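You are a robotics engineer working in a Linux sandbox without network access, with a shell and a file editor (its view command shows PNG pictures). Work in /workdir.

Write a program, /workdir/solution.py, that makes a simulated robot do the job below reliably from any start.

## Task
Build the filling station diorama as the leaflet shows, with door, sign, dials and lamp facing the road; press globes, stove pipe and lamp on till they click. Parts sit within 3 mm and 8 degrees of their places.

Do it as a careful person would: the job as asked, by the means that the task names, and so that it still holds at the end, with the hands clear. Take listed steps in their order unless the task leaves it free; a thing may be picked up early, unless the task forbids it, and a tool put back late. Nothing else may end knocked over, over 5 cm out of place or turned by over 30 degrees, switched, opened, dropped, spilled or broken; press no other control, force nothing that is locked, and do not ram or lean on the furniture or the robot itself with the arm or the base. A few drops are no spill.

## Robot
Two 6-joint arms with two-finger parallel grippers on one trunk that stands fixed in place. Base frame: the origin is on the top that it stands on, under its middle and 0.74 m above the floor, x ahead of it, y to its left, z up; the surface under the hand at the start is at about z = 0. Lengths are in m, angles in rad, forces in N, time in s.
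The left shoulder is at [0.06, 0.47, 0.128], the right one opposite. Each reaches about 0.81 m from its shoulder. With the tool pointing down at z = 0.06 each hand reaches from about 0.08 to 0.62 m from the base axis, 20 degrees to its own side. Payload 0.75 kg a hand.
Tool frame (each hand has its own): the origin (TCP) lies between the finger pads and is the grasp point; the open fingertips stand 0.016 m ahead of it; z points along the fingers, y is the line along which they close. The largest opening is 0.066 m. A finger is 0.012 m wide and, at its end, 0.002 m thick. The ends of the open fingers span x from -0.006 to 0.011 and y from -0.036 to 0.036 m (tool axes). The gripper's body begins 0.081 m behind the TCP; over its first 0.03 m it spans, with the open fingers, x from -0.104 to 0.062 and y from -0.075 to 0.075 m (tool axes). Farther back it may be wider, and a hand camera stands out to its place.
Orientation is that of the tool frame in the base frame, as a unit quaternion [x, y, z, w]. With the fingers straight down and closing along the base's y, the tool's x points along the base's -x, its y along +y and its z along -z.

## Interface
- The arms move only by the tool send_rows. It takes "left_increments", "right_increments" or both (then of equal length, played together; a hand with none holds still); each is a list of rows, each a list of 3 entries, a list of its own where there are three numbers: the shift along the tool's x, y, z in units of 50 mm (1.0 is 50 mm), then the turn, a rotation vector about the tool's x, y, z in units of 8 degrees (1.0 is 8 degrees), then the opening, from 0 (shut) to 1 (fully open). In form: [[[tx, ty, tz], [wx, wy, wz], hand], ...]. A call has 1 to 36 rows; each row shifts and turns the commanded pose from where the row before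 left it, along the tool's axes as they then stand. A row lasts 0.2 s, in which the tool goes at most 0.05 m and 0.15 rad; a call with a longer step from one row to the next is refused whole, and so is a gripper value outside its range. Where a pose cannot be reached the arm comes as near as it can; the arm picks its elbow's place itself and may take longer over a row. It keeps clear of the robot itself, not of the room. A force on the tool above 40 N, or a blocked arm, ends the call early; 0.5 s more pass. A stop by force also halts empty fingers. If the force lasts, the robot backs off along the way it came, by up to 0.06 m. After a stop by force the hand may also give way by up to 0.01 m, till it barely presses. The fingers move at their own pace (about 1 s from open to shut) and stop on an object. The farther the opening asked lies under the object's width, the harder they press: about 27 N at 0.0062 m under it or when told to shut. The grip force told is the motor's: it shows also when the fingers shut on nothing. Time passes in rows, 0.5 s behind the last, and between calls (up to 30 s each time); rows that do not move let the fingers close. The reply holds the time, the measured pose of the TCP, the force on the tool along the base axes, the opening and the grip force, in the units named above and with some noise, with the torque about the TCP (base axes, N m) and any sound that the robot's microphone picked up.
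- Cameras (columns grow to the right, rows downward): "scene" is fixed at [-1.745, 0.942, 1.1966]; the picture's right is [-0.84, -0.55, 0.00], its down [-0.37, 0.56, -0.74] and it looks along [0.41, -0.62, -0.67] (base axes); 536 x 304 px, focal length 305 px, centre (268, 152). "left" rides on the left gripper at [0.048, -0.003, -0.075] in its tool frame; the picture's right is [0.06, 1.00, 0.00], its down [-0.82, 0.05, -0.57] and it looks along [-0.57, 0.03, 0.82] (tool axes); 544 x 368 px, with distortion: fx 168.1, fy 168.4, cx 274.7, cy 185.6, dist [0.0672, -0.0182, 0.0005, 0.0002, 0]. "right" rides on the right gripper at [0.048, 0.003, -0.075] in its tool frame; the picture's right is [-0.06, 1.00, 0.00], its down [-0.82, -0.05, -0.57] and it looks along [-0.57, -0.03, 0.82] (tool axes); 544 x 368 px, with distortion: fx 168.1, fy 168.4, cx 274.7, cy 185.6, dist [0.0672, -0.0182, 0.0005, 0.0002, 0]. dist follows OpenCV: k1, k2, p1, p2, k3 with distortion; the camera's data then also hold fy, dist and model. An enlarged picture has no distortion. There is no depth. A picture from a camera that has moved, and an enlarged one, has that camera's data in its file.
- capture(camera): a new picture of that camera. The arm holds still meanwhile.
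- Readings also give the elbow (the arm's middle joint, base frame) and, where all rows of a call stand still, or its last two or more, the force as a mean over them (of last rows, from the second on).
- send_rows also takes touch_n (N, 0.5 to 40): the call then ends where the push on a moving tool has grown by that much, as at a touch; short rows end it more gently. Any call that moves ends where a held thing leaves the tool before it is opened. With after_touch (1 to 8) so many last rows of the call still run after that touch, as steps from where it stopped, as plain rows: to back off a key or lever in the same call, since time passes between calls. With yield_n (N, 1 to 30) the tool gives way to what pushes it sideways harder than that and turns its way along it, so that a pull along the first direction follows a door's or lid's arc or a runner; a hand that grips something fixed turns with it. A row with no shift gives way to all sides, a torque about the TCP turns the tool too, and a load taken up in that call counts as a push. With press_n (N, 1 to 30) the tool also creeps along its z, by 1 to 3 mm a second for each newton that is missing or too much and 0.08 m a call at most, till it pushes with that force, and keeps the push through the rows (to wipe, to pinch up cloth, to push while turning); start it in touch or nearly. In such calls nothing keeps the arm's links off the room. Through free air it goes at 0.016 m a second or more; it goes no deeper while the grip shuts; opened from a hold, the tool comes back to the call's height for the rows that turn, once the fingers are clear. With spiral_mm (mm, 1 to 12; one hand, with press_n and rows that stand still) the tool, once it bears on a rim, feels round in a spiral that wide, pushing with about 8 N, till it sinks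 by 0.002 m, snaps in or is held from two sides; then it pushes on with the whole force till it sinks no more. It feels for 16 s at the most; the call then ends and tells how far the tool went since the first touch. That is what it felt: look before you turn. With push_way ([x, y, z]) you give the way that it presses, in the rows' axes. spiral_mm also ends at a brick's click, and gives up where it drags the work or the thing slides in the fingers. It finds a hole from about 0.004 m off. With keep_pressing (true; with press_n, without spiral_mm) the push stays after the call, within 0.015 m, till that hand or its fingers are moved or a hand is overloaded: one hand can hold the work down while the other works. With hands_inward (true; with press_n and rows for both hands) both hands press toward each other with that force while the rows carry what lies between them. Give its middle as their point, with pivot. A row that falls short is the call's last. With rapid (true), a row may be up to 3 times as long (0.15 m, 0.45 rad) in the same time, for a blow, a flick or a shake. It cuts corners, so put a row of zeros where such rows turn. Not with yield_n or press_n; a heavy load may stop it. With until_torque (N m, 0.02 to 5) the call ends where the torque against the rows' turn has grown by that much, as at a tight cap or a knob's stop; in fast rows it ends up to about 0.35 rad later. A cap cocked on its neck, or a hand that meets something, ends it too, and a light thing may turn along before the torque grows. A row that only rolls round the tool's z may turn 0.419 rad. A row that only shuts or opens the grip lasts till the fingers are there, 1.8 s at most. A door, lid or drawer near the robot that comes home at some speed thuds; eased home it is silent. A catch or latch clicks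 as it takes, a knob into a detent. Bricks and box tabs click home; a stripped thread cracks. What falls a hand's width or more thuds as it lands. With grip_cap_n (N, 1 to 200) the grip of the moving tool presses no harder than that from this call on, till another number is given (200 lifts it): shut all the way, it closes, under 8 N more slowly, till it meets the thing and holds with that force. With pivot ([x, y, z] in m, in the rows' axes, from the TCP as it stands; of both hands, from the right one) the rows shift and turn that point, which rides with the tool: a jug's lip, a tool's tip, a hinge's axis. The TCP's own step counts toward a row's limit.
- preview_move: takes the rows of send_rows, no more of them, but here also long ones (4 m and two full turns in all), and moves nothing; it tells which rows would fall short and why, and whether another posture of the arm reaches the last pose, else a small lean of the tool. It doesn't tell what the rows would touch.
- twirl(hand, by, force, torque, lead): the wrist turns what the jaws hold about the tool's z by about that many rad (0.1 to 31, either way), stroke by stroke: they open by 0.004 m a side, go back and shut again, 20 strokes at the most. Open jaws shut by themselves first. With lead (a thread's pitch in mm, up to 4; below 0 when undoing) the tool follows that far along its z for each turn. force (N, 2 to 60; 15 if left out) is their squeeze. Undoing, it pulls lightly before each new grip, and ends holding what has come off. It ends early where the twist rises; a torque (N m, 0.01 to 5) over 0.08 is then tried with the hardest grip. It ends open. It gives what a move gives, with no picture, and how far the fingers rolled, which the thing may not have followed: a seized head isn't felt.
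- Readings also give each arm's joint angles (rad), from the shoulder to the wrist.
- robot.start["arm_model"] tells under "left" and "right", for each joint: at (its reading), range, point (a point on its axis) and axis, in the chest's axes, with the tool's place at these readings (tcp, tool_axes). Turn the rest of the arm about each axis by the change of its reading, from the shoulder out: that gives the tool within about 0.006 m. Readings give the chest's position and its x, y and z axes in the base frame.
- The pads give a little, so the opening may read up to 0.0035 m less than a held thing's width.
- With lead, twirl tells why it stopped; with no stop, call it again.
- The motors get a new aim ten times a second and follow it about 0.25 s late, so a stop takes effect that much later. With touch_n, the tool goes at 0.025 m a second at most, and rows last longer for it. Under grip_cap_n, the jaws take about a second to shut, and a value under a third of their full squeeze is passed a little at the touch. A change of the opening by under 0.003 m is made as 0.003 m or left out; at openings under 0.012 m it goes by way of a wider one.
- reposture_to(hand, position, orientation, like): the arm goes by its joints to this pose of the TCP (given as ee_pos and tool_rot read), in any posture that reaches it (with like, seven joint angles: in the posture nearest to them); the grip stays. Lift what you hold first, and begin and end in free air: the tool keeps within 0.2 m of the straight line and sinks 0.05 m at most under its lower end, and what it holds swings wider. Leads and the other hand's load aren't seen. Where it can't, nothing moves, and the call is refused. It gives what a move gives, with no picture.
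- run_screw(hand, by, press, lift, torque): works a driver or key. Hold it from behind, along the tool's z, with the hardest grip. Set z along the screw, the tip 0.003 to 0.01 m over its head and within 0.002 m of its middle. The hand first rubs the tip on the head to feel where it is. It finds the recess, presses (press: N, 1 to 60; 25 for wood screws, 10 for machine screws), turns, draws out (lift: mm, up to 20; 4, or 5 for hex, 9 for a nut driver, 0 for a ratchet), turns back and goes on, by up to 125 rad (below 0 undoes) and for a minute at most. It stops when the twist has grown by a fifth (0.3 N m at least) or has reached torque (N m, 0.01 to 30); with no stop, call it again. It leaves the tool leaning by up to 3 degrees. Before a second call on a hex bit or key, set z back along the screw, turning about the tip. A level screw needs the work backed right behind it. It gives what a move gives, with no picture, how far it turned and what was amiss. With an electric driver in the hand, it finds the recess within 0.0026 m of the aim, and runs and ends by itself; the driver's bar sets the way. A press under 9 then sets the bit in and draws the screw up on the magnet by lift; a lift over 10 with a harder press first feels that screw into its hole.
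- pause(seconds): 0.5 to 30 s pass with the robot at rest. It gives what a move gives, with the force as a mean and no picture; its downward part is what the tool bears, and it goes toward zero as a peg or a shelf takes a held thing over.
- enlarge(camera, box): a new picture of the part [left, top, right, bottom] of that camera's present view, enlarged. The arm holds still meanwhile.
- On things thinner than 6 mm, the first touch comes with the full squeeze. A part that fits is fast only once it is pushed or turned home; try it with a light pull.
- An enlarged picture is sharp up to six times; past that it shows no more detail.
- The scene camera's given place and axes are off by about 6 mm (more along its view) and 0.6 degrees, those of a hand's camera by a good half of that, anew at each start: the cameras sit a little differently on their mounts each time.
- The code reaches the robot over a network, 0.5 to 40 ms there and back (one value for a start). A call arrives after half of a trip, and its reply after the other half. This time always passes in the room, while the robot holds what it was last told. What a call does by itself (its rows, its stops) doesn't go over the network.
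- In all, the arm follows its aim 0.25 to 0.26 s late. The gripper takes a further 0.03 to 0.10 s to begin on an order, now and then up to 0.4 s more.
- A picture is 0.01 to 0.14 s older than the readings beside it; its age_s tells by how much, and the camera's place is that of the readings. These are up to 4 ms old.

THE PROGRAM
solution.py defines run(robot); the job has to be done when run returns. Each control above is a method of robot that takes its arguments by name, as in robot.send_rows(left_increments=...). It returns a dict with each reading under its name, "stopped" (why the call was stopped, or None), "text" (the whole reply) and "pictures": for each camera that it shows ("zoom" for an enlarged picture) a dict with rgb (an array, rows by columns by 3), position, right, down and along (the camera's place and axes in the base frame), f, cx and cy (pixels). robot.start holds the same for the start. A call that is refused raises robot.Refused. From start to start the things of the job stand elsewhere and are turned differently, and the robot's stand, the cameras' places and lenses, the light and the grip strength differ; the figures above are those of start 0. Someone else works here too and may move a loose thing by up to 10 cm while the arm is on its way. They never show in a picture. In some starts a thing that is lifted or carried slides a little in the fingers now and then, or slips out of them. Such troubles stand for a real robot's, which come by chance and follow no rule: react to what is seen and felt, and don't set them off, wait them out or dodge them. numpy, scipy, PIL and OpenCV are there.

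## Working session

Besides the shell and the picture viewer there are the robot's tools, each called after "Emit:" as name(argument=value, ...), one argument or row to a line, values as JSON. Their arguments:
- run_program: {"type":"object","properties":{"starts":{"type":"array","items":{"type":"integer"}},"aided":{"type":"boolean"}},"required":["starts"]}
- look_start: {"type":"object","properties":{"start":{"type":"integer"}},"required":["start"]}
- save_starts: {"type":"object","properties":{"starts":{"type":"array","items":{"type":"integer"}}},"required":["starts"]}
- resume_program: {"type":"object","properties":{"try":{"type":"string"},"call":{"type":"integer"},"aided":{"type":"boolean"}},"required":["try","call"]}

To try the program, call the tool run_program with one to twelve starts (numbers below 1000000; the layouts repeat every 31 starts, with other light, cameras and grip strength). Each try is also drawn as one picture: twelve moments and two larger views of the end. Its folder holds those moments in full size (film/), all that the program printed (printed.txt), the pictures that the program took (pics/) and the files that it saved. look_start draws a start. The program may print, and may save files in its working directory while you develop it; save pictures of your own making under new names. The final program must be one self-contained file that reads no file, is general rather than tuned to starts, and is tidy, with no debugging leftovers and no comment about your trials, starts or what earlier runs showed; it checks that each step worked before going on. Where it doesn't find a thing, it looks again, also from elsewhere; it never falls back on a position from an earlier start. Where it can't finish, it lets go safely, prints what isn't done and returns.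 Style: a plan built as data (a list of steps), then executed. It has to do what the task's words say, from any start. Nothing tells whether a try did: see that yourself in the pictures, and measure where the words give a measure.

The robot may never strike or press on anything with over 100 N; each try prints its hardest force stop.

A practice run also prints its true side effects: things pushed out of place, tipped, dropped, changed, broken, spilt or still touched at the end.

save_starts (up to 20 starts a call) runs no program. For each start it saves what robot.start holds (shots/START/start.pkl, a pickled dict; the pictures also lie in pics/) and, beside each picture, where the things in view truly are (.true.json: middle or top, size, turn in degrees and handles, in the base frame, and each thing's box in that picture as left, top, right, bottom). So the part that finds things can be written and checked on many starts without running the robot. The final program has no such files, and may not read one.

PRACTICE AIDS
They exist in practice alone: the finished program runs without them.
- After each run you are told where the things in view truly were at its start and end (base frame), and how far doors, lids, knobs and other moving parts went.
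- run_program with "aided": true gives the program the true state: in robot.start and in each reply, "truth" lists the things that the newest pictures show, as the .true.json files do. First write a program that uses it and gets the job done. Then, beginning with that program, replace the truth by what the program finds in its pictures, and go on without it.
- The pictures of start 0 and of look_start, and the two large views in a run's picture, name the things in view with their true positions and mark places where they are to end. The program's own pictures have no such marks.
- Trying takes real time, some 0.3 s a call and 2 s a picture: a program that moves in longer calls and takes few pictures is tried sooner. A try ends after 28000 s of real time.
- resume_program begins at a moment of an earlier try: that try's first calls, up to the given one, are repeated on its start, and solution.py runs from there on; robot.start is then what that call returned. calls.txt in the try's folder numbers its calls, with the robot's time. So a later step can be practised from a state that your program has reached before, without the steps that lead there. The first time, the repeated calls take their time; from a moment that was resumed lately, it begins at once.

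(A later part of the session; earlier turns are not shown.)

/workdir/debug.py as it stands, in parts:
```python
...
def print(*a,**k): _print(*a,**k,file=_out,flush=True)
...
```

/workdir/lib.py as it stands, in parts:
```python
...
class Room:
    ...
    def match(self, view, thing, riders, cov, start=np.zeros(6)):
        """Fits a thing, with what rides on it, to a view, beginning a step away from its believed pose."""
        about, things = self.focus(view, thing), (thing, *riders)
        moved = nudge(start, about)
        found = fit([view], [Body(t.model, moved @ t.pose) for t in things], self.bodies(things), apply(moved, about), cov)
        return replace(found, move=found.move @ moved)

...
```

```bash
cd /workdir && cat src/55_room.py; head -50 runs/026_start62/dbg.txt | cut -c1-200
```

```text
# ---------------------------------------------------------------- the room: looking and finding a way

DOWN = np.diag([-1.0, 1, -1])
PICTURE_NOISE = spread(0.12 * MM, 0.08)
SIZE_DOUBT = 0.2 * MM
CLEAR_SHAPE = 0.68
CRUISING_HEIGHT = 0.1


def leaning(azimuth, tilt, roll):
    """Tool orientations whose fingers lean by `tilt` toward `azimuth`, rolled about the fingers."""
    angles = np.stack(np.broadcast_arrays(azimuth, -np.asarray(tilt)), -1).reshape(-1, 2)
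    rolls = np.broadcast_arrays(azimuth, tilt, roll)[2].reshape(-1, 1)
    return Rotation.from_euler("ZY", angles).as_matrix() @ DOWN @ Rotation.from_euler("z", rolls).as_matrix()


def facing(point, spot):
    """The pose of a tool at a spot whose camera has a point in the middle of its view."""
    way = point - spot
    return frame(leaning(np.arctan2(way[1], way[0]), np.arctan2(norm(way[:2]), -way[2]) - 33 * DEG, 0)[0], spot)


def by_size(view, thing):
    """The noise that a thing's doubtful size brings into its distance from the camera."""
    step = np.r_[(thing.middle - view.eye) * SIZE_DOUBT / thing.model.radius, 0, 0, 0]
    return np.outer(step, step)


def corners(model, pose, margin):
    return apply(pose, np.array(list(product(*zip(model.low - margin, model.high + margin)))))


class Room:
    """The robot and all that is known to stand round it."""

    def __init__(self, robot):
        self.robot, self.belief, self.arms = robot, Belief(), {}
        self.arms = {hand: Arm(self, hand) for hand in HANDS}
        self.table = Body(table_model(), np.eye(4))
        self.board = Thing(self.belief, board_model())
        self.base = Thing(self.belief, base_model())
        self.parts, self.bounds, self.clicks = [], [], 0

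    def call(self, control, **arguments):
        try:
            reply = getattr(self.robot, control)(**arguments)
        except self.robot.Refused as refusal:
            raise Setback(f"{control} was refused: {refusal}") from refusal
        for arm in self.arms.values():
            if arm.hand + "_ee_pos" in reply:
                arm.read(reply)
        self.clicks += any(sound in str(reply.get("heard")) for sound in ("snap", "click"))
        return reply

    def other(self, arm):
        return self.arms[HANDS[arm.hand == HANDS[0]]]

    def bodies(self, without=()):
        """All that shows in a picture, but for the hands."""
        things = [self.table, self.board, self.base] + [p for p in self.parts if p.found] + [p.rack for p in self.parts if p.rack]
        return [Body(t.model, t.pose) for t in things if t not in without]

    def relief(self, without=()):
        held = [arm.held for arm in self.arms.values()]
        return Relief(self.bodies([*without, *held]) + self.bounds)

    # ------------------------------------------------------------ pictures

    def view(self, arm, picture):
        view = View(picture)
        view.arm = arm
        self.aim_view(view)
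        view.balance(self.bodies())
        return view

    def aim_view(self, view):
        arm, other = view.arm, self.other(view.arm)
        view.pose, view.hand = arm.camera.pose, fingers(arm.pose, arm.opening) + gripper(other.pose, other.opening)

    def snap(self, arm, points=None):
        """A picture from a hand's camera: the whole view, or an enlargement that holds the given points."""
        if points is None:
            return self.view(arm, self.call("capture", camera=arm.hand)["pictures"][arm.hand])
        lens = arm.lens
        local = apply(inv(arm.camera.pose), points)
        size = np.array(lens["rgb"].shape[1::-1])
        pixels = local[:, :2] / np.maximum(local[:, 2:], 0.02) * lens["f"] + [lens["cx"], lens["cy"]]
        low, high = np.clip(pixels.min(0), 0, size), np.clip(pixels.max(0), 0, size)
        span = size * np.clip(((high - low) / size).max(), 1 / 6, 1)
        corner = np.clip((low + high - span) / 2, 0, size - span)
        return self.enlarge(arm, [int(round(n)) for n in (*corner, *(corner + span))])

    def enlarge(self, arm, part):
        return self.view(arm, self.call("enlarge", camera=arm.hand, box=part)["pictures"]["zoom"])

    def focus(self, view, thing):
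        """The point about which a thing is measured in a view."""
        return view.eye + 0.15 * view.pose[:3, 2] if thing in (self.board, self.base) else thing.middle

    def doubt(self, view, thing):
        return self.belief.relative(thing, view.arm.camera, self.focus(view, thing))[1]

    def match(self, view, thing, riders, cov, start=np.zeros(6)):
        """Fits a thing, with what rides on it, to a view, beginning a step away from its believed pose."""
        about, things = self.focus(view, thing), (thing, *riders)
        moved = nudge(start, about)
        found = fit([view], [Body(t.model, moved @ t.pose) for t in things], self.bodies(things), apply(moved, about), cov)
        return replace(found, move=found.move @ moved)

    def observe(self, view, thing, riders=(), least=0.15, noise=PICTURE_NOISE):
        """Learns from how a thing shows in a view. The result has no support if it doesn't show well enough."""
        def measure(cov):
            found = self.match(view, thing, riders, 1.5 * cov)
            if found.count < 12 or found.shape < (0.45 if found.support >= least else CLEAR_SHAPE):
                found.support = 0.0
            return found

        found = self.belief.learn(thing, view.arm.camera, self.focus(view, thing), measure, noise + by_size(view, thing))
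        self.aim_view(view)
        return found

    def regain(self, view, thing, jolt):
        """Observes a thing that may have been jolted out of its believed pose, by some times `jolt`."""
        axes = block_diag(*[thing.parent.pose[:3, :3]] * 2)
        known = 1.5 * (self.doubt(view, thing) + PICTURE_NOISE)
        near = self.match(view, thing, (), known)
        if near.shape < 0.8 and near.count >= 12:
            scale = np.repeat([1, thing.model.radius], 3)
            ways, sizes, _ = np.linalg.svd(jolt * np.outer(scale, scale))
            steps = [times * ways[:, k] * np.sqrt(sizes[k]) / scale for k in range(3) for times in (-3, -1.5, 1.5, 3)]
            tries = [self.match(view, thing, (), known + axes @ jolt @ axes.T, axes @ step) for step in [np.zeros(6)] + steps]
            far = max(tries, key=lambda f: (f.shape + f.support / 2) * min(1, f.count / (0.8 * near.count)))
            if far.shape > max(near.shape + 0.15, CLEAR_SHAPE) and far.support > near.support and far.count > 0.7 * near.count:
                thing.put(thing.parent, far.move @ thing.pose, jolt / 9 + axes.T @ known @ axes)
        return self.observe(view, thing)

    def calibrate(self, view):
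        """Learns from the fingers in a view how the camera sits on the hand."""
        arm, hand = view.arm, view.hand[:2]
        view.hand = []
        found = self.belief.learn(arm.jaws, arm.camera, view.eye, lambda cov: fit([view], hand, [], view.eye, cov), PICTURE_NOISE)
        self.aim_view(view)
        return found

    def orient(self, view):
        """Learns from base and board in a view where the camera is, and whether the base has been pushed."""
        built = [p for p in self.parts if p.placed]
        if self.doubt(view, self.base)[:3, :3].trace() > (4 * MM) ** 2:
            self.observe(view, self.board, [self.base, *built], 0.3, spread(1.5 * MM, 0.5))
        found = self.observe(view, self.base, built, 0.36)
        if not found.support and found.count >= 12:
            if found.count > 80 and self.match(view, self.base, built, spread(12 * MM, 1.5)).support > 0.42:
                view.arm.loosen(0.6 * DEG)
                self.base.loosen(spread([8 * MM, 8 * MM, 0], [0, 0, 1.5]))
            found = self.observe(view, self.base, built, 0.22)
        view.oriented = found.support > 0
        self.observe(view, self.board, least=0.3)

    def look(self, arm, points=None):
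        view = self.snap(arm, points)
        self.orient(view)
        return view

    # ------------------------------------------------------------ ways through free air

    def bulk(self, arm):
        """Points on a hand and its load, in the tool's frame, and the room that each needs."""
        points, needs = hull(max(arm.opening, arm.asked)), HULL_NEEDS
        if arm.held:
            load = apply(arm.held.local, np.concatenate([skin(arm.held.model)[0], arm.held.model.points[::4]]))
            points, needs = np.concatenate([points, load]), np.r_[needs, np.zeros(len(load))]
        return points, needs

    def elbowroom(self, arm, postures, relief):
        """For each posture the room that an arm has beyond its needs: beside the relief, the mast and the other arm."""
        (points, needs), other = self.bulk(arm), self.other(arm)
        points = apply(arm.place_at(postures), points)
        by_hand = clearance([Body(HALO, other.pose)], points.reshape(-1, 3)).reshape(len(postures), -1)
        limbs = forearm(arm.hand, postures)[:, :, None] - forearm(other.hand, other.q)
        return np.min([(np.minimum(relief.room(points), by_hand) - needs / 2).min(1), off_mast(arm.hand, postures),
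                       np.linalg.norm(limbs, axis=3).min((1, 2)) - 0.11], 0)

    def vantage(self, arm, poses, thing, doubt):
        """Of the poses that a hand reaches with room to spare, the one (if any) whose view would best settle a doubt."""
        poses, other, body = np.array(poses), self.other(arm), Body(thing.model, thing.pose)
        ease = np.minimum(np.minimum(self.elbowroom(arm, arm.aim(poses), self.relief()) / 0.011, arm.reaches(poses) / 0.05 + 0.6), 1)
        view, levers = View(arm.lens), np.array([carry(p - thing.middle)[:3] for p in corners(thing.model, thing.pose, 0)])
        view.f, view.centre, view.size = 3 * view.f, 3 * view.centre, 3 * view.size
        known = np.linalg.inv(doubt + PICTURE_NOISE)

        def doubt_left(pose):
            view.pose, view.hand = pose @ arm.camera.local, fingers(pose, arm.asked) + gripper(other.pose, other.opening)
            line = outline(view, body, self.bodies([thing]), 9.0)
            _, jac, floor = leverage(view, body, line, thing.middle)
            seen = np.linalg.inv((jac.T * line.weights / (16 * floor ** 2)) @ jac + known / 100)
            left = np.linalg.inv(known + np.linalg.inv(seen + PICTURE_NOISE + by_size(view, thing)))
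            return np.sum(levers @ left * levers)

        return sorted(poses[ease >= max(ease.max(), 0)], key=doubt_left)[:1]

    def route(self, arm, goal):
        """Postures that lead to a goal posture, rising and swerving to the arm's own side as far as it takes."""
        relief, ends, best = self.relief(), (arm.pose, arm.place_at(goal)), (-np.inf, None)
        far, side = norm((ends[0] - ends[1])[:2, 3]) > 0.1, np.sign(SHOULDER[arm.hand][1])
        least = [far * (CRUISING_HEIGHT - apply(pose, self.bulk(arm)[0])[:, 2].min()) for pose in ends]
        for detour in sorted(product(product((0, 0.12), (0, 0.04, 0.08, 0.13, 0.19)), repeat=2), key=np.sum):
            stops = [arm.above(shift(y=side * aside) @ pose, max(up, low))
                     for (aside, up), low, pose in zip(detour, least, ends) if max(aside, up, low) > 0.01] + [goal]
            path = np.concatenate([np.linspace(a, b, int(np.abs(b - a).max() / 0.02) + 2) for a, b in zip([arm.q] + stops, stops)])
            room = self.elbowroom(arm, path, relief)
            to_start, to_end = (np.linalg.norm(arm.place_at(path)[:, :3, 3] - p[:3, 3], axis=1) for p in ends)
            wanted = np.minimum(np.minimum(room[0] + 0.2 * to_start, room[-1] + 0.2 * to_end) - 4 * MM, 10 * MM)
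            spare = (room - wanted).min()
            if spare > best[0] and not np.any((room < 0) & (wanted > 4 * MM)):
                best = spare, stops
            if spare >= 0:
                break
        if best[1] is None:
            raise Setback(f"the {arm.hand} arm finds no clear way")
        return best[1]

    def make_way(self, arm):
        """Parks the other hand; this one first, if it stands in the way of that."""
        try:
            self.park(self.other(arm))
        except Setback:
            self.park(arm)
            self.park(self.other(arm))

    def travel(self, arm, pose):
        """Takes a hand to a pose through free air."""
        self.make_way(arm)
        goal = arm.aim(pose)
        if arm.reaches(pose) < -0.12 or self.elbowroom(arm, goal[None], self.relief())[0] < -2.5 * MM:
            raise Setback(f"the {arm.hand} arm has no room where it is to go")
        arm.swing(self.route(arm, goal))

    def park(self, arm):
        """Takes a hand to its own side, from where its camera watches the base."""
        if not arm.parked:
            spot = np.array([0.27, np.sign(SHOULDER[arm.hand][1]) * 0.42, 0.2])
            arm.swing(self.route(arm, arm.aim(facing(self.base.middle, spot))))
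            if not arm.held and arm.asked < WIDEST:
                arm.grip(WIDEST)
            arm.parked = True

    def stand_by(self, arm, thing, doubt):
        """Brings a free hand to where it best sees what the other one holds."""
        side = np.sign(SHOULDER[arm.hand][1])
        poses = [facing(thing.middle, thing.middle + [out * np.cos(angle), side * out * np.sin(angle), up])
                 for angle, out, up in product(np.array([75, 105, 130, 150, 170]) * DEG, (0.13, 0.17, 0.23), (0.05, 0.1, 0.15))]
        for pose in self.vantage(arm, [arm.pose] + poses, thing, doubt):
            if norm(pose - arm.pose) > 0:
                with suppress(Setback):
                    arm.swing(self.route(arm, arm.aim(pose)))
  search 37 shop front [347. 167.  47.] up1.0 e0.35 c0.12 | [ 230. -421.   47.] up1.0 e0.14 c-0.06 | [249. 149.  47.] up1.0 e0.12 c-0.15
  seek 37 t36 shop front 0.41 [347. 167.  47.]
  search 37 back wall [479. 261.  47.] up1.0 e0.76 c0.47 | [479. 261.  47.] up1.0 e0.75 c0.48 | [336. 268.  47.] up1.0 e0.37 c-0.08
  seek 37 t36 back wall 1.00 [479. 261.  47.]
  search 37 left side wall [336. 287.  47.] up1.0 e0.70 c0.19 | [407. 287.  47.] up1.0 e0.62 c0.33 | [339. 565.  38.] up1.0 e0.00 c-0.16
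  seek 37 t36 left side wall 0.80 [336. 287.  47.]
  search 37 right side wall [407. 287.  47.] up1.0 e0.62 c0.33 | [358. 566.  38.] up1.0 e0.00 c-0.13 | [295. 550.  38.] up1.0 e0.00 c-0.21
  seek 37 t36 right side wall 0.78 [407. 287.  47.]
  search 37 roof [ 475. -284.   20.] up1.0 e0.65 c0.74 | [ 474. -268.   20.] up1.0 e0.30 c0.42 | [ 485. -283.   19.] up1.0 e0.24 c0.50
  seek 37 t36 roof 1.02 [ 475. -284.   20.]
  search 37 red pump [ 162. -325.    8.] up-0.0 e0.70 c0.07 | [ 356. -330.   17.] up0.0 e0.05 c0.16 | [ 353. -326.   17.] up0.0 e0.03 c0.13
  weigh red pump -1.20 -> 1.20 REVERSED
  weigh red pump 1.20 -> 2.40 
  seek 37 t36 red pump 0.73 [ 162. -324.    8.]
  search 37 yellow pump [ 250. -311.   39.] up1.0 e0.52 c0.30 | [ 361. -325.   17.] up-0.0 e0.05 c0.15 | [ 362. -311.   17.] up0.0 e0.04 c0.12
  weigh yellow pump 0.09 -> 0.09 
  weigh yellow pump 0.15 -> 0.24 
  seek 37 t36 yellow pump 0.67 [ 250. -311.   39.]
  search 37 oil drum [ 269. -357.   26.] up1.0 e0.64 c0.56 | [ 269. -358.   26.] up1.0 e0.63 c0.57 | [ 269. -358.   26.] up1.0 e0.63 c0.57
  seek 37 t36 oil drum 0.92 [ 269. -357.   26.]
  search 37 counter [274. 323.  24.] up1.0 e0.67 c0.49 | [248. 146.  24.] up-1.0 e0.18 c-0.00 | [480. 151.  24.] up-1.0 e0.18 c-0.09
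  seek 37 t36 counter 0.91 [274. 323.  24.]
  search 37 pump island [ 360. -302.   19.] up1.0 e0.59 c1.06 | [ 574. -367.   10.] up1.0 e0.11 c0.05 | [ 577. -370.   10.] up1.0 e0.09 c0.05
  seek 37 t36 pump island 1.11 [ 360. -302.   19.]
  search 37 lamp [ 220. -411.   13.] up-0.1 e0.71 c0.63 | [ 239. -403.   17.] up-0.0 e0.49 c0.47 | [ 239. -403.   17.] up-0.1 e0.47 c0.48
  seek 37 t36 lamp 1.03 [ 220. -411.   13.]
  search 37 sign [478. 152.  24.] up1.0 e0.60 c0.25 | [247. 148.  24.] up1.0 e0.46 c0.29
  weigh sign -0.41 -> 0.41 REVERSED
  weigh sign 0.42 -> 0.82 
  weigh sign 0.58 -> 1.41 
  seek 37 t36 sign 0.72 [478. 152.  24.]
  search 37 fence [249. 147.  29.] up1.0 e0.47 c0.27
  seek 37 t36 fence 0.60 [249. 147.  29.]
  search 37 stove pipe [ 326. -412.   17.] up0.0 e0.85 c0.50 | [295. -89.  33.] up0.0 e0.22 c-0.09 | [413. 281.  27.] up1.0 e0.10 c-0.11
  seek 37 t36 stove pipe 1.10 [ 326. -412.   17.]
  search 37 red pump's globe [339. 200.  18.] up0.2 e0.72 c0.59 | [261.  -4.  18.] up0.2 e0.56 c0.50 | [ 559. -298.    9.] up0.2 e0.40 c0.03 | [ 200. -403.    9.] up0.2 e0.35 c0.02 | [ 587. -306.    9
  seek 37 t36 red pump's globe 1.01 [339. 200.  18.]
  search 37 yellow pump's globe [261.  -4.  18.] up0.2 e0.56 c0.50 | [ 559. -298.    9.] up0.2 e0.40 c0.03 | [ 200. -403.    9.] up0.2 e0.35 c0.02 | [ 587. -306.    9.] up0.2 e0.25 c0.08 | [ 199. -344
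  seek 37 t36 yellow pump's globe 0.81 [261.  -4.  18.]
  search 73 shop front [347. 167.  47.] up1.0 e0.37 c0.14 | [ 230. -419.   47.] up1.0 e0.12 c-0.25 | [226. 145.  47.] up1.0 e0.02 c-0.47
  weigh shop front 0.54 -> 0.54 
  weigh shop front 0.67 -> 1.20 
  seek 73 t100 shop front 0.44 [347. 167.  47.]
Traceback (most recent call last):
  File "solution.py", line 2740, in run
    take_stock(room,set_out(room)); VERBOSE[0]=1
    ~~~~~~~~~~^^^^^^^^^^^^^^^^^^^^
  File "solution.py", line 1967, in take_stock
    views = [*views, *scan(room, inward)]
                      ~~~~^^^^^^^^^^^^^^
```

```bash
cd /workdir && cat > t65.py <<'E'
import re,glob,collections
d=collections.defaultdict(list)
for f in sorted(glob.glob('runs/02[0136]_*/dbg.txt')):
    for l in open(f):
        m=re.match(r"\s*seek (\d+) t(\d+) (.*?) (-?\d\.\d\d) ",l)
        if m and int(m[1])<45: d[m[3]].append((float(m[4]),f[5:16]))
for k,v in d.items():
    v.sort(); print(k,len(v),[ (a,b[:3]+b[9:]) for a,b in v[:5]],'med',v[len(v)//2][0])
E
python t65.py; cat src/35_detect.py
```

```text
shop front 46 [(0.38, '02115'), (0.38, '02668'), (0.4, '02032'), (0.41, '02662'), (0.42, '02311')] med 0.46
back wall 46 [(0.83, '02668'), (0.85, '02337'), (0.92, '02156'), (0.93, '02128'), (0.93, '02352')] med 1.0
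left side wall 46 [(0.55, '02334'), (0.56, '02034'), (0.69, '02122'), (0.69, '02133'), (0.69, '02333')] med 0.77
right side wall 46 [(0.52, '02034'), (0.54, '02334'), (0.57, '02339'), (0.6, '02666'), (0.61, '02035')] med 0.72
roof 46 [(0.96, '02042'), (1.0, '02665'), (1.02, '02662'), (1.04, '02033'), (1.04, '02119')] med 1.07
red pump 46 [(0.34, '02034'), (0.38, '02318'), (0.44, '02638'), (0.48, '02048'), (0.49, '02127')] med 0.64
yellow pump 46 [(0.52, '02042'), (0.64, '02036'), (0.65, '02039'), (0.65, '02136'), (0.65, '02339')] med 0.82
oil drum 46 [(0.8, '02352'), (0.82, '02045'), (0.83, '02124'), (0.83, '02152'), (0.84, '02122')] med 0.92
counter 46 [(0.58, '02033'), (0.58, '02124'), (0.59, '02133'), (0.59, '02333'), (0.61, '02115')] med 0.81
pump island 46 [(0.96, '02318'), (1.0, '02641'), (1.02, '02313'), (1.05, '02044'), (1.05, '02049')] med 1.17
lamp 46 [(0.0, '02152'), (0.61, '02036'), (0.62, '02045'), (0.63, '02136'), (0.65, '02352')] med 0.9
sign 46 [(0.69, '02039'), (0.7, '02115'), (0.7, '02124'), (0.7, '02128'), (0.7, '02152')] med 0.73
fence 46 [(0.27, '02334'), (0.33, '02036'), (0.33, '02133'), (0.39, '02316'), (0.43, '02313')] med 0.6
stove pipe 46 [(0.66, '02128'), (0.74, '02337'), (0.78, '02127'), (0.78, '02348'), (0.79, '02032')] med 0.95
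red pump's globe 46 [(0.61, '02663'), (0.62, '02039'), (0.63, '02339'), (0.69, '02032'), (0.77, '02042')] med 1.04
yellow pump's globe 46 [(0.38, '02032'), (0.4, '02337'), (0.4, '02668'), (0.53, '02152'), (0.53, '02638')] med 0.82


# ---------------------------------------------------------------- the lie of the land

class Relief:
    """The height of the given bodies over each square millimetre of the table."""
    CORNER, SHAPE = np.array([-0.15, -0.8]), (1600, 900)
    MARGINS = np.array([0, 1, 2, 3, 5, 7, 9, 12, 16])

    def __init__(self, bodies):
        self.height = np.zeros(self.SHAPE, np.float32)
        tops = [(apply(b.pose, s.points), s.fillet) for b in bodies for s in b.model.firm]
        for points, fillet in sorted(tops, key=lambda top: top[0][:, 2].max() + top[1]):
            corners = (points[:, None, :2] + fillet * np.array([[1, 0], [0, 1], [-1, 0], [0, -1]])).reshape(-1, 2)
            hull = cv2.convexHull(np.int32((corners - self.CORNER) / MM * 16))
            cv2.fillConvexPoly(self.height, hull, float(points[:, 2].max() + fillet), shift=4)

    def cells(self, points):
        x, y = (np.clip(((points[..., k] - self.CORNER[k]) / MM + 0.5).astype(int), 0, self.SHAPE[1 - k] - 1)
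                for k in (0, 1))
        return y, x

    def under(self, points):
        return self.height[self.cells(points)]

    @cached_property
    def swollen(self):
        """The relief grown sideways by each of the margins, and upward by half as much."""
        grown, layers = self.height, []
        for margin in range(self.MARGINS[-1] + 1):
            if margin in self.MARGINS:
                layers.append(grown + np.float32(margin * MM / 2))
            grown = cv2.dilate(grown, cv2.getStructuringElement((cv2.MORPH_CROSS, cv2.MORPH_RECT)[margin % 2], (3, 3)))
        return np.stack(layers, -1)

    def room(self, points):
        """The margin that each point keeps from the relief; below zero if it lies inside."""
        clear = np.sum(points[..., 2:] > self.swollen[self.cells(points)], -1)
        return np.r_[-1, self.MARGINS][clear] * MM


@lru_cache(None)
def skin(model, count=200):
    """Points spread evenly over a model's surface, with their normals and paints, and its area."""
    rng = np.random.default_rng(0)
    body, hits, shadow = Body(model, np.eye(4)), [], []
    for way in unit(np.array([w for w in product((-1.0, 0.0, 1.0), repeat=3) if any(w)])):
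        across = np.linalg.svd(way[None])[2][1:]
        eye = model.middle + 2.0 * way
        rays = unit(rng.uniform(-1, 1, (1500, 2)) @ across * model.radius - 2.0 * way)
        dist, paint, normal, owner = cast([body], eye, rays)
        hits.append(np.c_[eye + dist[:, None] * rays, normal, paint][owner == 0])
        shadow.append(np.mean(owner == 0) * 4 * model.radius ** 2)
    hits = rng.permutation(np.concatenate(hits))[:12 * count]
    chosen, far = [0], np.full(len(hits), np.inf)
    while len(chosen) < count:
        far = np.minimum(far, np.sum((hits[:, :3] - hits[chosen[-1], :3]) ** 2, 1))
        chosen.append(int(far.argmax()))
    hits = hits[chosen]
    return hits[:, :3], hits[:, 3:6], hits[:, 6].astype(int), 4 * np.mean(shadow)


def settle(model, pose, ground):
    """The pose in which a part comes to rest on the ground, tipping from the given one."""
    points = np.concatenate([model.points, skin(model)[0]])
    pad = np.r_[model.pad, np.zeros(len(points) - len(model.pad))]
    centre = skin(model)[0].mean(0)
    for span in (4, 4, 4, 4, 1.5, 0.5):
        tilts = np.array([(a, b, 0) for a, b in product(np.linspace(-span, span, 5) * DEG, repeat=2)])
        rots = Rotation.from_rotvec(tilts).as_matrix() @ pose[:3, :3]
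        middle = apply(pose, centre)
        world = (points - centre) @ rots.transpose(0, 2, 1) + middle
        lift = (ground.under(world) + pad - world[..., 2]).max(1)
        best = np.argmin(lift + 0.3 * MM * np.linalg.norm(tilts, axis=1))
        pose = frame(rots[best], middle + lift[best] * Z - rots[best] @ centre)
    return pose


# ---------------------------------------------------------------- finding loose parts

class Clues:
    """What a view says for and against something standing in front of the known bodies."""
    STEP = 2

    def __init__(self, view, known):
        self.view = view
        u, v = np.meshgrid(*(np.arange(0, n, self.STEP, dtype=float) for n in view.size))
        self.pixels = np.stack([u, v], -1)
        coarse = self.pixels[::2, ::2]
        dist, paint, _, _ = cast(known + view.hand, view.eye, view.rays(coarse.reshape(-1, 2) + 1))
        dist, paint = (np.kron(x.reshape(coarse.shape[:2]), np.ones((2, 2), int))[:len(u), :u.shape[1]]
                       for x in (dist, paint))
        self.dist = cv2.erode(dist, np.ones((3, 3)))
        self.plain = cv2.morphologyEx(np.float32(paint), cv2.MORPH_GRADIENT, np.ones((3, 3))) == 0
        self.tones = tone(view.colours(self.pixels))
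        fits = [likeness(self.tones, np.roll(paint, by, axis)) for by, axis in product((-1, 1), (0, 1))]
        self.usual = np.maximum(np.max(fits, 0), np.where(self.plain, 0.25, 0.5))
        self.maps = {}

    def look_up(self, points):
        pixels, _ = self.view.project(points)
        u, v = (np.clip((pixels[..., k] / self.STEP + 0.5).astype(int), 0, self.dist.shape[1 - k] - 1) for k in (0, 1))
        open_to_view = np.linalg.norm(points - self.view.eye, axis=-1) < self.dist[v, u] + 8 * MM
        return v, u, self.view.inside(pixels) & open_to_view

    def worth(self, points):
        """How much the view counts for things at these points, by how large they show."""
        return np.minimum(self.view.f * MM / np.linalg.norm(points - self.view.eye, axis=-1), 1.2) ** 2

    def evidence(self, model):
        """For each of a model's paints, how much better than the known bodies it explains each pixel."""
        if model not in self.maps:
            self.maps[model] = np.stack([likeness(self.tones, k) - self.usual for k in np.unique(skin(model)[2])], -1)
        return self.maps[model]

    def colour(self, model, poses, count=200):
        """For each pose the share of the part's picture that is better explained by it, less the rest."""
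        points, normals, paints, _ = skin(model)
        points, normals, which = points[:count], normals[:count], np.unique(paints, return_inverse=True)[1][:count]
        world = apply(poses, points)
        facing = np.maximum(np.sum((normals @ poses[:, :3, :3].swapaxes(1, 2)) * unit(self.view.eye - world), -1), 0)
        v, u, seen = self.look_up(world)
        return 4 * np.mean(facing * seen * self.evidence(model)[v, u, which], 1)

    @cached_property
    def slope(self):
        light = cv2.GaussianBlur(tone(self.view.soft)[..., 0], (0, 0), 0.8)
        return np.stack(np.gradient(light)[::-1], -1)

    @cached_property
    def busy(self):
        """How much edge there is round each pixel that the known bodies don't account for."""
        steep = np.sum(self.slope[::self.STEP, ::self.STEP] ** 2, -1)
        return cv2.GaussianBlur(self.plain * steep / (steep + 0.015 ** 2), (0, 0), self.view.f / 70)

    def ring(self, centres, radius):
        """How clearly the outline of a ball shows at each of the centres."""
        sight = unit(centres - self.view.eye)
        first = unit(np.cross(sight, self.view.pose[:3, 0]))
        angle = np.arange(16)[:, None] * np.pi / 8
        points = centres[:, None] + radius * (np.cos(angle) * first[:, None] + np.sin(angle) * np.cross(sight, first)[:, None])
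        pixels, _ = self.view.project(points)
        outward = unit(pixels - pixels.mean(1, keepdims=True))
        u, v = (np.clip((pixels[..., k] + 0.5).astype(int), 0, self.view.size[k] - 1) for k in (0, 1))
        radial = np.sum(self.slope[v, u] * outward, -1) ** 2
        total = np.sum(self.slope[v, u] ** 2, -1)
        value = (1.6 * radial - 0.8 * total) / (total + 0.012 ** 2) - 0.1
        return np.mean(value * self.look_up(points)[2], 1)


def by_colour(model, poses, clues, count=200):
    middles = apply(poses, model.middle)
    values = np.zeros(len(poses))
    for c in clues:
        shows = c.view.inside(c.view.project(middles)[0], -15)
        values[shows] += c.worth(middles[shows]) * c.colour(model, poses[shows], count)
    return values


def lowest(kind):
    """How far a part's middle lies above the ground in each way that it may rest."""
    return -np.array([((kind.model.points - kind.model.middle) @ r[2] - kind.model.pad).min() for r in kind.rests])


def resting(kind, rests, places, ground):
    """Poses of a part lying in the numbered ways with its middle over places (x, y, turn)."""
    rots = Rotation.from_euler("z", places[:, 2:]).as_matrix() @ kind.rests[rests]
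    spots = (skin(kind.model)[0][:12] - kind.model.middle) @ rots[:, :2].swapaxes(1, 2) + places[:, None, :2]
    return frame(rots, np.c_[places[:, :2], ground.under(spots).mean(1) + lowest(kind)[rests]] - rots @ kind.model.middle)


def peaks(values, places, apart, count):
    """The numbers of the best few places that lie apart from one another."""
    values, chosen = values.copy(), []
    while len(chosen) < count and values.max(initial=-np.inf) > -np.inf:
        chosen.append(int(values.argmax()))
        values[np.linalg.norm(places - places[chosen[-1]], axis=1) < apart] = -np.inf
    return chosen


def attitudes(kind, poses):
    """Numbers that are alike for poses in which a part looks alike."""
    across = poses[:, :3, 0]
    by_turns = [0 * across, across, np.c_[across ** 2, 1.4 * across * np.roll(across, 1, axis=1)]]
    return np.c_[poses[:, :3, 2], by_turns[kind.turns]]


def lattice(area, step):
    x, y = np.meshgrid(*(np.arange(low, high, step) for low, high in zip(*area)))
    return np.c_[x.ravel(), y.ravel()]


def guess_balls(kind, clues, area, ground, vacant, count):
    """Likely poses of a globe: where a ball's outline shows, with its neck any way round."""
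    def centres(places):
        return np.c_[places, ground.under(places) + BALL_RADIUS]

    coarse = centres(lattice(area, 4.5 * MM))
    coarse = coarse[np.all([vacant(coarse + 5 * MM * way) for way in (X, Y, -X, -Y)], 0)]
    busy = 0
    for c in clues:
        v, u, seen = c.look_up(coarse)
        busy = np.maximum(busy, c.busy[v, u] * seen * np.minimum(2 * c.worth(coarse), 1))
    places = (coarse[np.argsort(-busy)[:1500], None, :2] + lattice([[-1.5, -1.5], [2, 2]], 1.5) * MM).reshape(-1, 2)
    balls = centres(places)
    values = sum(c.worth(balls) * c.ring(balls, BALL_RADIUS) for c in clues)
    good = np.argsort(-values)[:600]
    values = values[good] + 0.5 * by_colour(kind.model, frame(pos=balls[good] - BALL_HEIGHT * Z), clues, 60)
    rots = [kind.rests[0], kind.rests[2]] + [spin(Z * a) @ kind.rests[1] for a in np.arange(10) * np.pi / 5]
    return [[frame(rot, balls[good[k]] - rot @ (BALL_HEIGHT * Z)) for rot in rots]
            for k in peaks(values, places[good], 15 * MM, count)]


def proposals(kind, clues, area, ground, rng, count=6000):
    """Ways and places to lie in that put some point of a part behind a pixel of its colour."""
    points, _, paints, _ = skin(kind.model)
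    which = np.unique(paints, return_inverse=True)[1]
    pool = []
    for c in clues:
        strength = cv2.erode(c.evidence(kind.model), np.ones((2, 2))).reshape(*c.dist.shape, -1) * np.bincount(which) / len(which)
        v, u, paint = np.nonzero(strength > 0.02)
        rays = c.view.rays(c.pixels[v, u])
        spots = c.view.eye + rays * ((c.view.eye[2] - 0.025) / np.maximum(-rays[:, 2], 1e-3))[:, None]
        near = np.all((spots[:, :2] > area[0] - 0.06) & (spots[:, :2] < area[1] + 0.06), 1)
        near &= c.dist[v, u] > 0.8 * np.linalg.norm(spots - c.view.eye, axis=1)
        pool.append(np.c_[np.tile(c.view.eye, (len(u), 1)), rays, paint, strength[v, u, paint]][near])
    pool = np.concatenate(pool)
    if not len(pool):
        return np.zeros(0, int), np.zeros((0, 3))
    pool = pool[rng.choice(len(pool), count, p=pool[:, 7] / pool[:, 7].sum())]
    eyes, rays, paint = pool[:, :3], pool[:, 3:6], pool[:, 6].astype(int)
    first = np.searchsorted(np.sort(which), paint)
    anchors = points[np.argsort(which)[first + rng.integers(np.bincount(which)[paint])]] - kind.model.middle
    rests, turns = rng.integers(len(kind.rests), size=count), rng.uniform(-np.pi, np.pi, (count, 1))
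    anchors = (Rotation.from_euler("z", turns).as_matrix() @ kind.rests[rests] @ anchors[..., None])[..., 0]
    floor = 0.0
    for _ in range(2):
        height = floor + lowest(kind)[rests] + anchors[:, 2]
        middles = eyes + rays * ((height - eyes[:, 2]) / rays[:, 2])[:, None] - anchors
        floor = ground.under(middles)
    inside = np.all((middles[:, :2] > area[0]) & (middles[:, :2] < area[1]), 1)
    return rests[inside], np.c_[middles[:, :2], turns][inside]


def guess(kind, clues, known, area, ground, count):
    """Likely poses of a part by its colours, in groups that share a place."""
    taken = Relief(known)

    def vacant(points):
        return taken.under(points) < ground.under(points) + 2 * MM

    if kind.ball:
        return guess_balls(kind, clues, area, ground, vacant, count)
    rng, model, groups = np.random.default_rng(0), kind.model, []
    all_rests, all_places = proposals(kind, clues, area, ground, rng)
    all_rests, all_places = all_rests[vacant(all_places)], all_places[vacant(all_places)]
    if not len(all_rests):
        return groups
    all_values = by_colour(model, resting(kind, all_rests, all_places, ground), clues, 40)
    for k in peaks(all_values, all_places[:, :2], model.radius, count):
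        near = np.linalg.norm(all_places[:, :2] - all_places[k, :2], axis=1) < model.radius
        rests, places, values = all_rests[near], all_places[near], all_values[near]
        poses = resting(kind, rests, places, ground)
        for jitter, points in ((1.2, 50), (0.8, 70), (0.45, 100), (0.25, 200)):
            keep = peaks(values, attitudes(kind, poses), 0.6, 12)
            rests, places = np.repeat(rests[keep], 300 // len(keep)), np.repeat(places[keep], 300 // len(keep), 0)
            noise = rng.normal(size=places.shape) * jitter * [4 * MM, 4 * MM, 6 * MM / model.radius]
            noise[::300 // len(keep)] = 0
            places = places + noise
            poses = resting(kind, rests, places, ground)
            values = by_colour(model, poses, clues, points)
        keep = peaks(values, attitudes(kind, poses), 0.6, 6)
        groups.append([poses[j] for j in keep if values[j] >= values[keep[0]] - 0.35 * abs(values[keep[0]])])
    return groups


@dataclass
class Find:
    pose: np.ndarray
    edges: float
    colour: float
    shape: float = 0.0

    @property
    def merit(self):
        return self.edges + min(0.5 * self.colour, self.edges)


def examine(kind, pose, clues, known, ground):
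    """Fits a part that rests on the ground to one view, beginning at the given pose."""
    model = kind.model
    for shifts, turns in ((3 * MM, 8.0), (1.5 * MM, 3.0)):
        body = Body(model, settle(model, pose, ground))
        found = fit([clues.view], [body], known, body.middle, spread([shifts, shifts, 0.8 * MM], [2, 2, turns]), spacing=5.0)
        pose = found.move @ body.pose
        if found.support < 0.15:
            break
    points = apply(pose, skin(model)[0])
    shown = clues.worth(points[0]) * clues.look_up(points)[2].mean()
    colour = by_colour(model, pose[None], [clues])[0] / max(shown, 0.3)
    return Find(pose, found.support * min(1.0, found.count / 25), colour, found.shape)


def best_clues(model, pose, clues, count):
    points = apply(pose, skin(model)[0])
    worth = np.array([c.worth(points[0]) * c.look_up(points)[2].mean() ** 2 for c in clues])
    return [clues[k] for k in np.argsort(-worth)[:count] if worth[k] > 0.3 * worth.max()]


def search(kind, clues, known, ground, area, count):
    """The best fit at each of the few most likely places in an area, best first."""
    finds = []
    for poses in guess(kind, clues, known, area, ground, count):
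        near = best_clues(kind.model, poses[0], clues, 3)
        if near:
            firsts = sorted((examine(kind, pose, near[0], known, ground) for pose in poses), key=lambda f: -f.merit)
            rows = [[first] + [examine(kind, first.pose, c, known, ground) for c in near[1:]] for first in firsts[:3]]
            finds.append(max((Find(row[0].pose, *np.mean([(f.edges, f.colour) for f in row], 0)) for row in rows),
                             key=lambda f: f.merit))
    free = [f for f in finds if np.mean(clearance(known, apply(f.pose, skin(kind.model)[0])) < -2.5 * MM) < 0.08]
    return sorted(free, key=lambda f: -f.merit)


# ---------------------------------------------------------------- telling look-alike sides apart

def by_mark(kind, pose, view):
    """How much the end of a part that a view shows, with its ring or without, speaks for that pose."""
    sight = apply(inv(pose), view.eye) - kind.model.middle
    if abs(unit(sight)[2]) < 0.5 or view.f * MM / norm(sight) < 2:
        return 0.0
    face, angle = pose @ shift(z=kind.model.high[2] * (sight[2] > 0)), np.arange(36) * np.pi / 18
    circle = np.c_[np.cos(angle), np.sin(angle), 0 * angle]
    centres = np.insert(lattice([[-1, -1], [1.1, 1.1]], 0.2) * MM, 2, 0, axis=1)

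    def ridge(size):
        rings = (size + np.array([-0.5, 0, 0.5]) * MM)[:, None, None] * circle
        light = np.log(view.colours(view.project(apply(face, centres[:, None, None] + rings))[0]).sum(-1) + 20)
        bend = light[:, 0] - 2 * light[:, 1] + light[:, 2]
        return np.abs(bend.reshape(len(centres), 12, 3).mean(2)).mean(1).max()

    contrast = ridge(kind.mark) / (ridge(1.5 * kind.mark) + 0.005)
    return -np.sign(sight[2]) * np.interp(contrast, [1.1, 1.4, 2.0], [-0.5, 0, 2.0])


def by_print(kind, pose, view, screens):
    """How much the face of a part that a view shows, printed or plain, speaks for that pose."""
    sight = apply(inv(pose), view.eye) - kind.model.middle
    x, z = np.meshgrid(*(np.arange(low, high, 0.5) * MM for low, high in kind.printed))
    points = apply(pose, np.c_[x.ravel(), np.full(x.size, np.sign(sight[1]) * kind.model.high[1]), z.ravel()])
    pixels, reach = view.project(points)[0], np.linalg.norm(points - view.eye, axis=1)
    free = view.inside(pixels) & (cast(screens + view.hand, view.eye, unit(points - view.eye))[0] > reach - 2 * MM)
    free = cv2.erode(np.uint8(free).reshape(x.shape), np.ones((13, 13))) > 0
    squareness = abs(unit(sight)[1])
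    if free.mean() < 0.4 or squareness < 0.17:
        return 0.0
    tones = tone(view.colours(pixels)).reshape(*x.shape, 3)
    pattern = np.linalg.norm(cv2.GaussianBlur(tones, (0, 0), 1.5) - cv2.GaussianBlur(tones, (0, 0), 6), axis=2)
    weight = free.mean() * np.interp(view.f * MM / norm(sight) * np.sqrt(squareness), [0.45, 0.95], [0, 1])
    return -np.sign(sight[1]) * weight * np.clip(np.log(np.median(pattern[free]) / 0.027 + 0.01), -1, 1.2)


def by_sides(kind, pose, view, screens):
    """How much a view speaks for a part's pose and against the reversed one."""
    return by_mark(kind, pose, view) if kind.mark else by_print(kind, pose, view, screens) if kind.printed else 0.0
```

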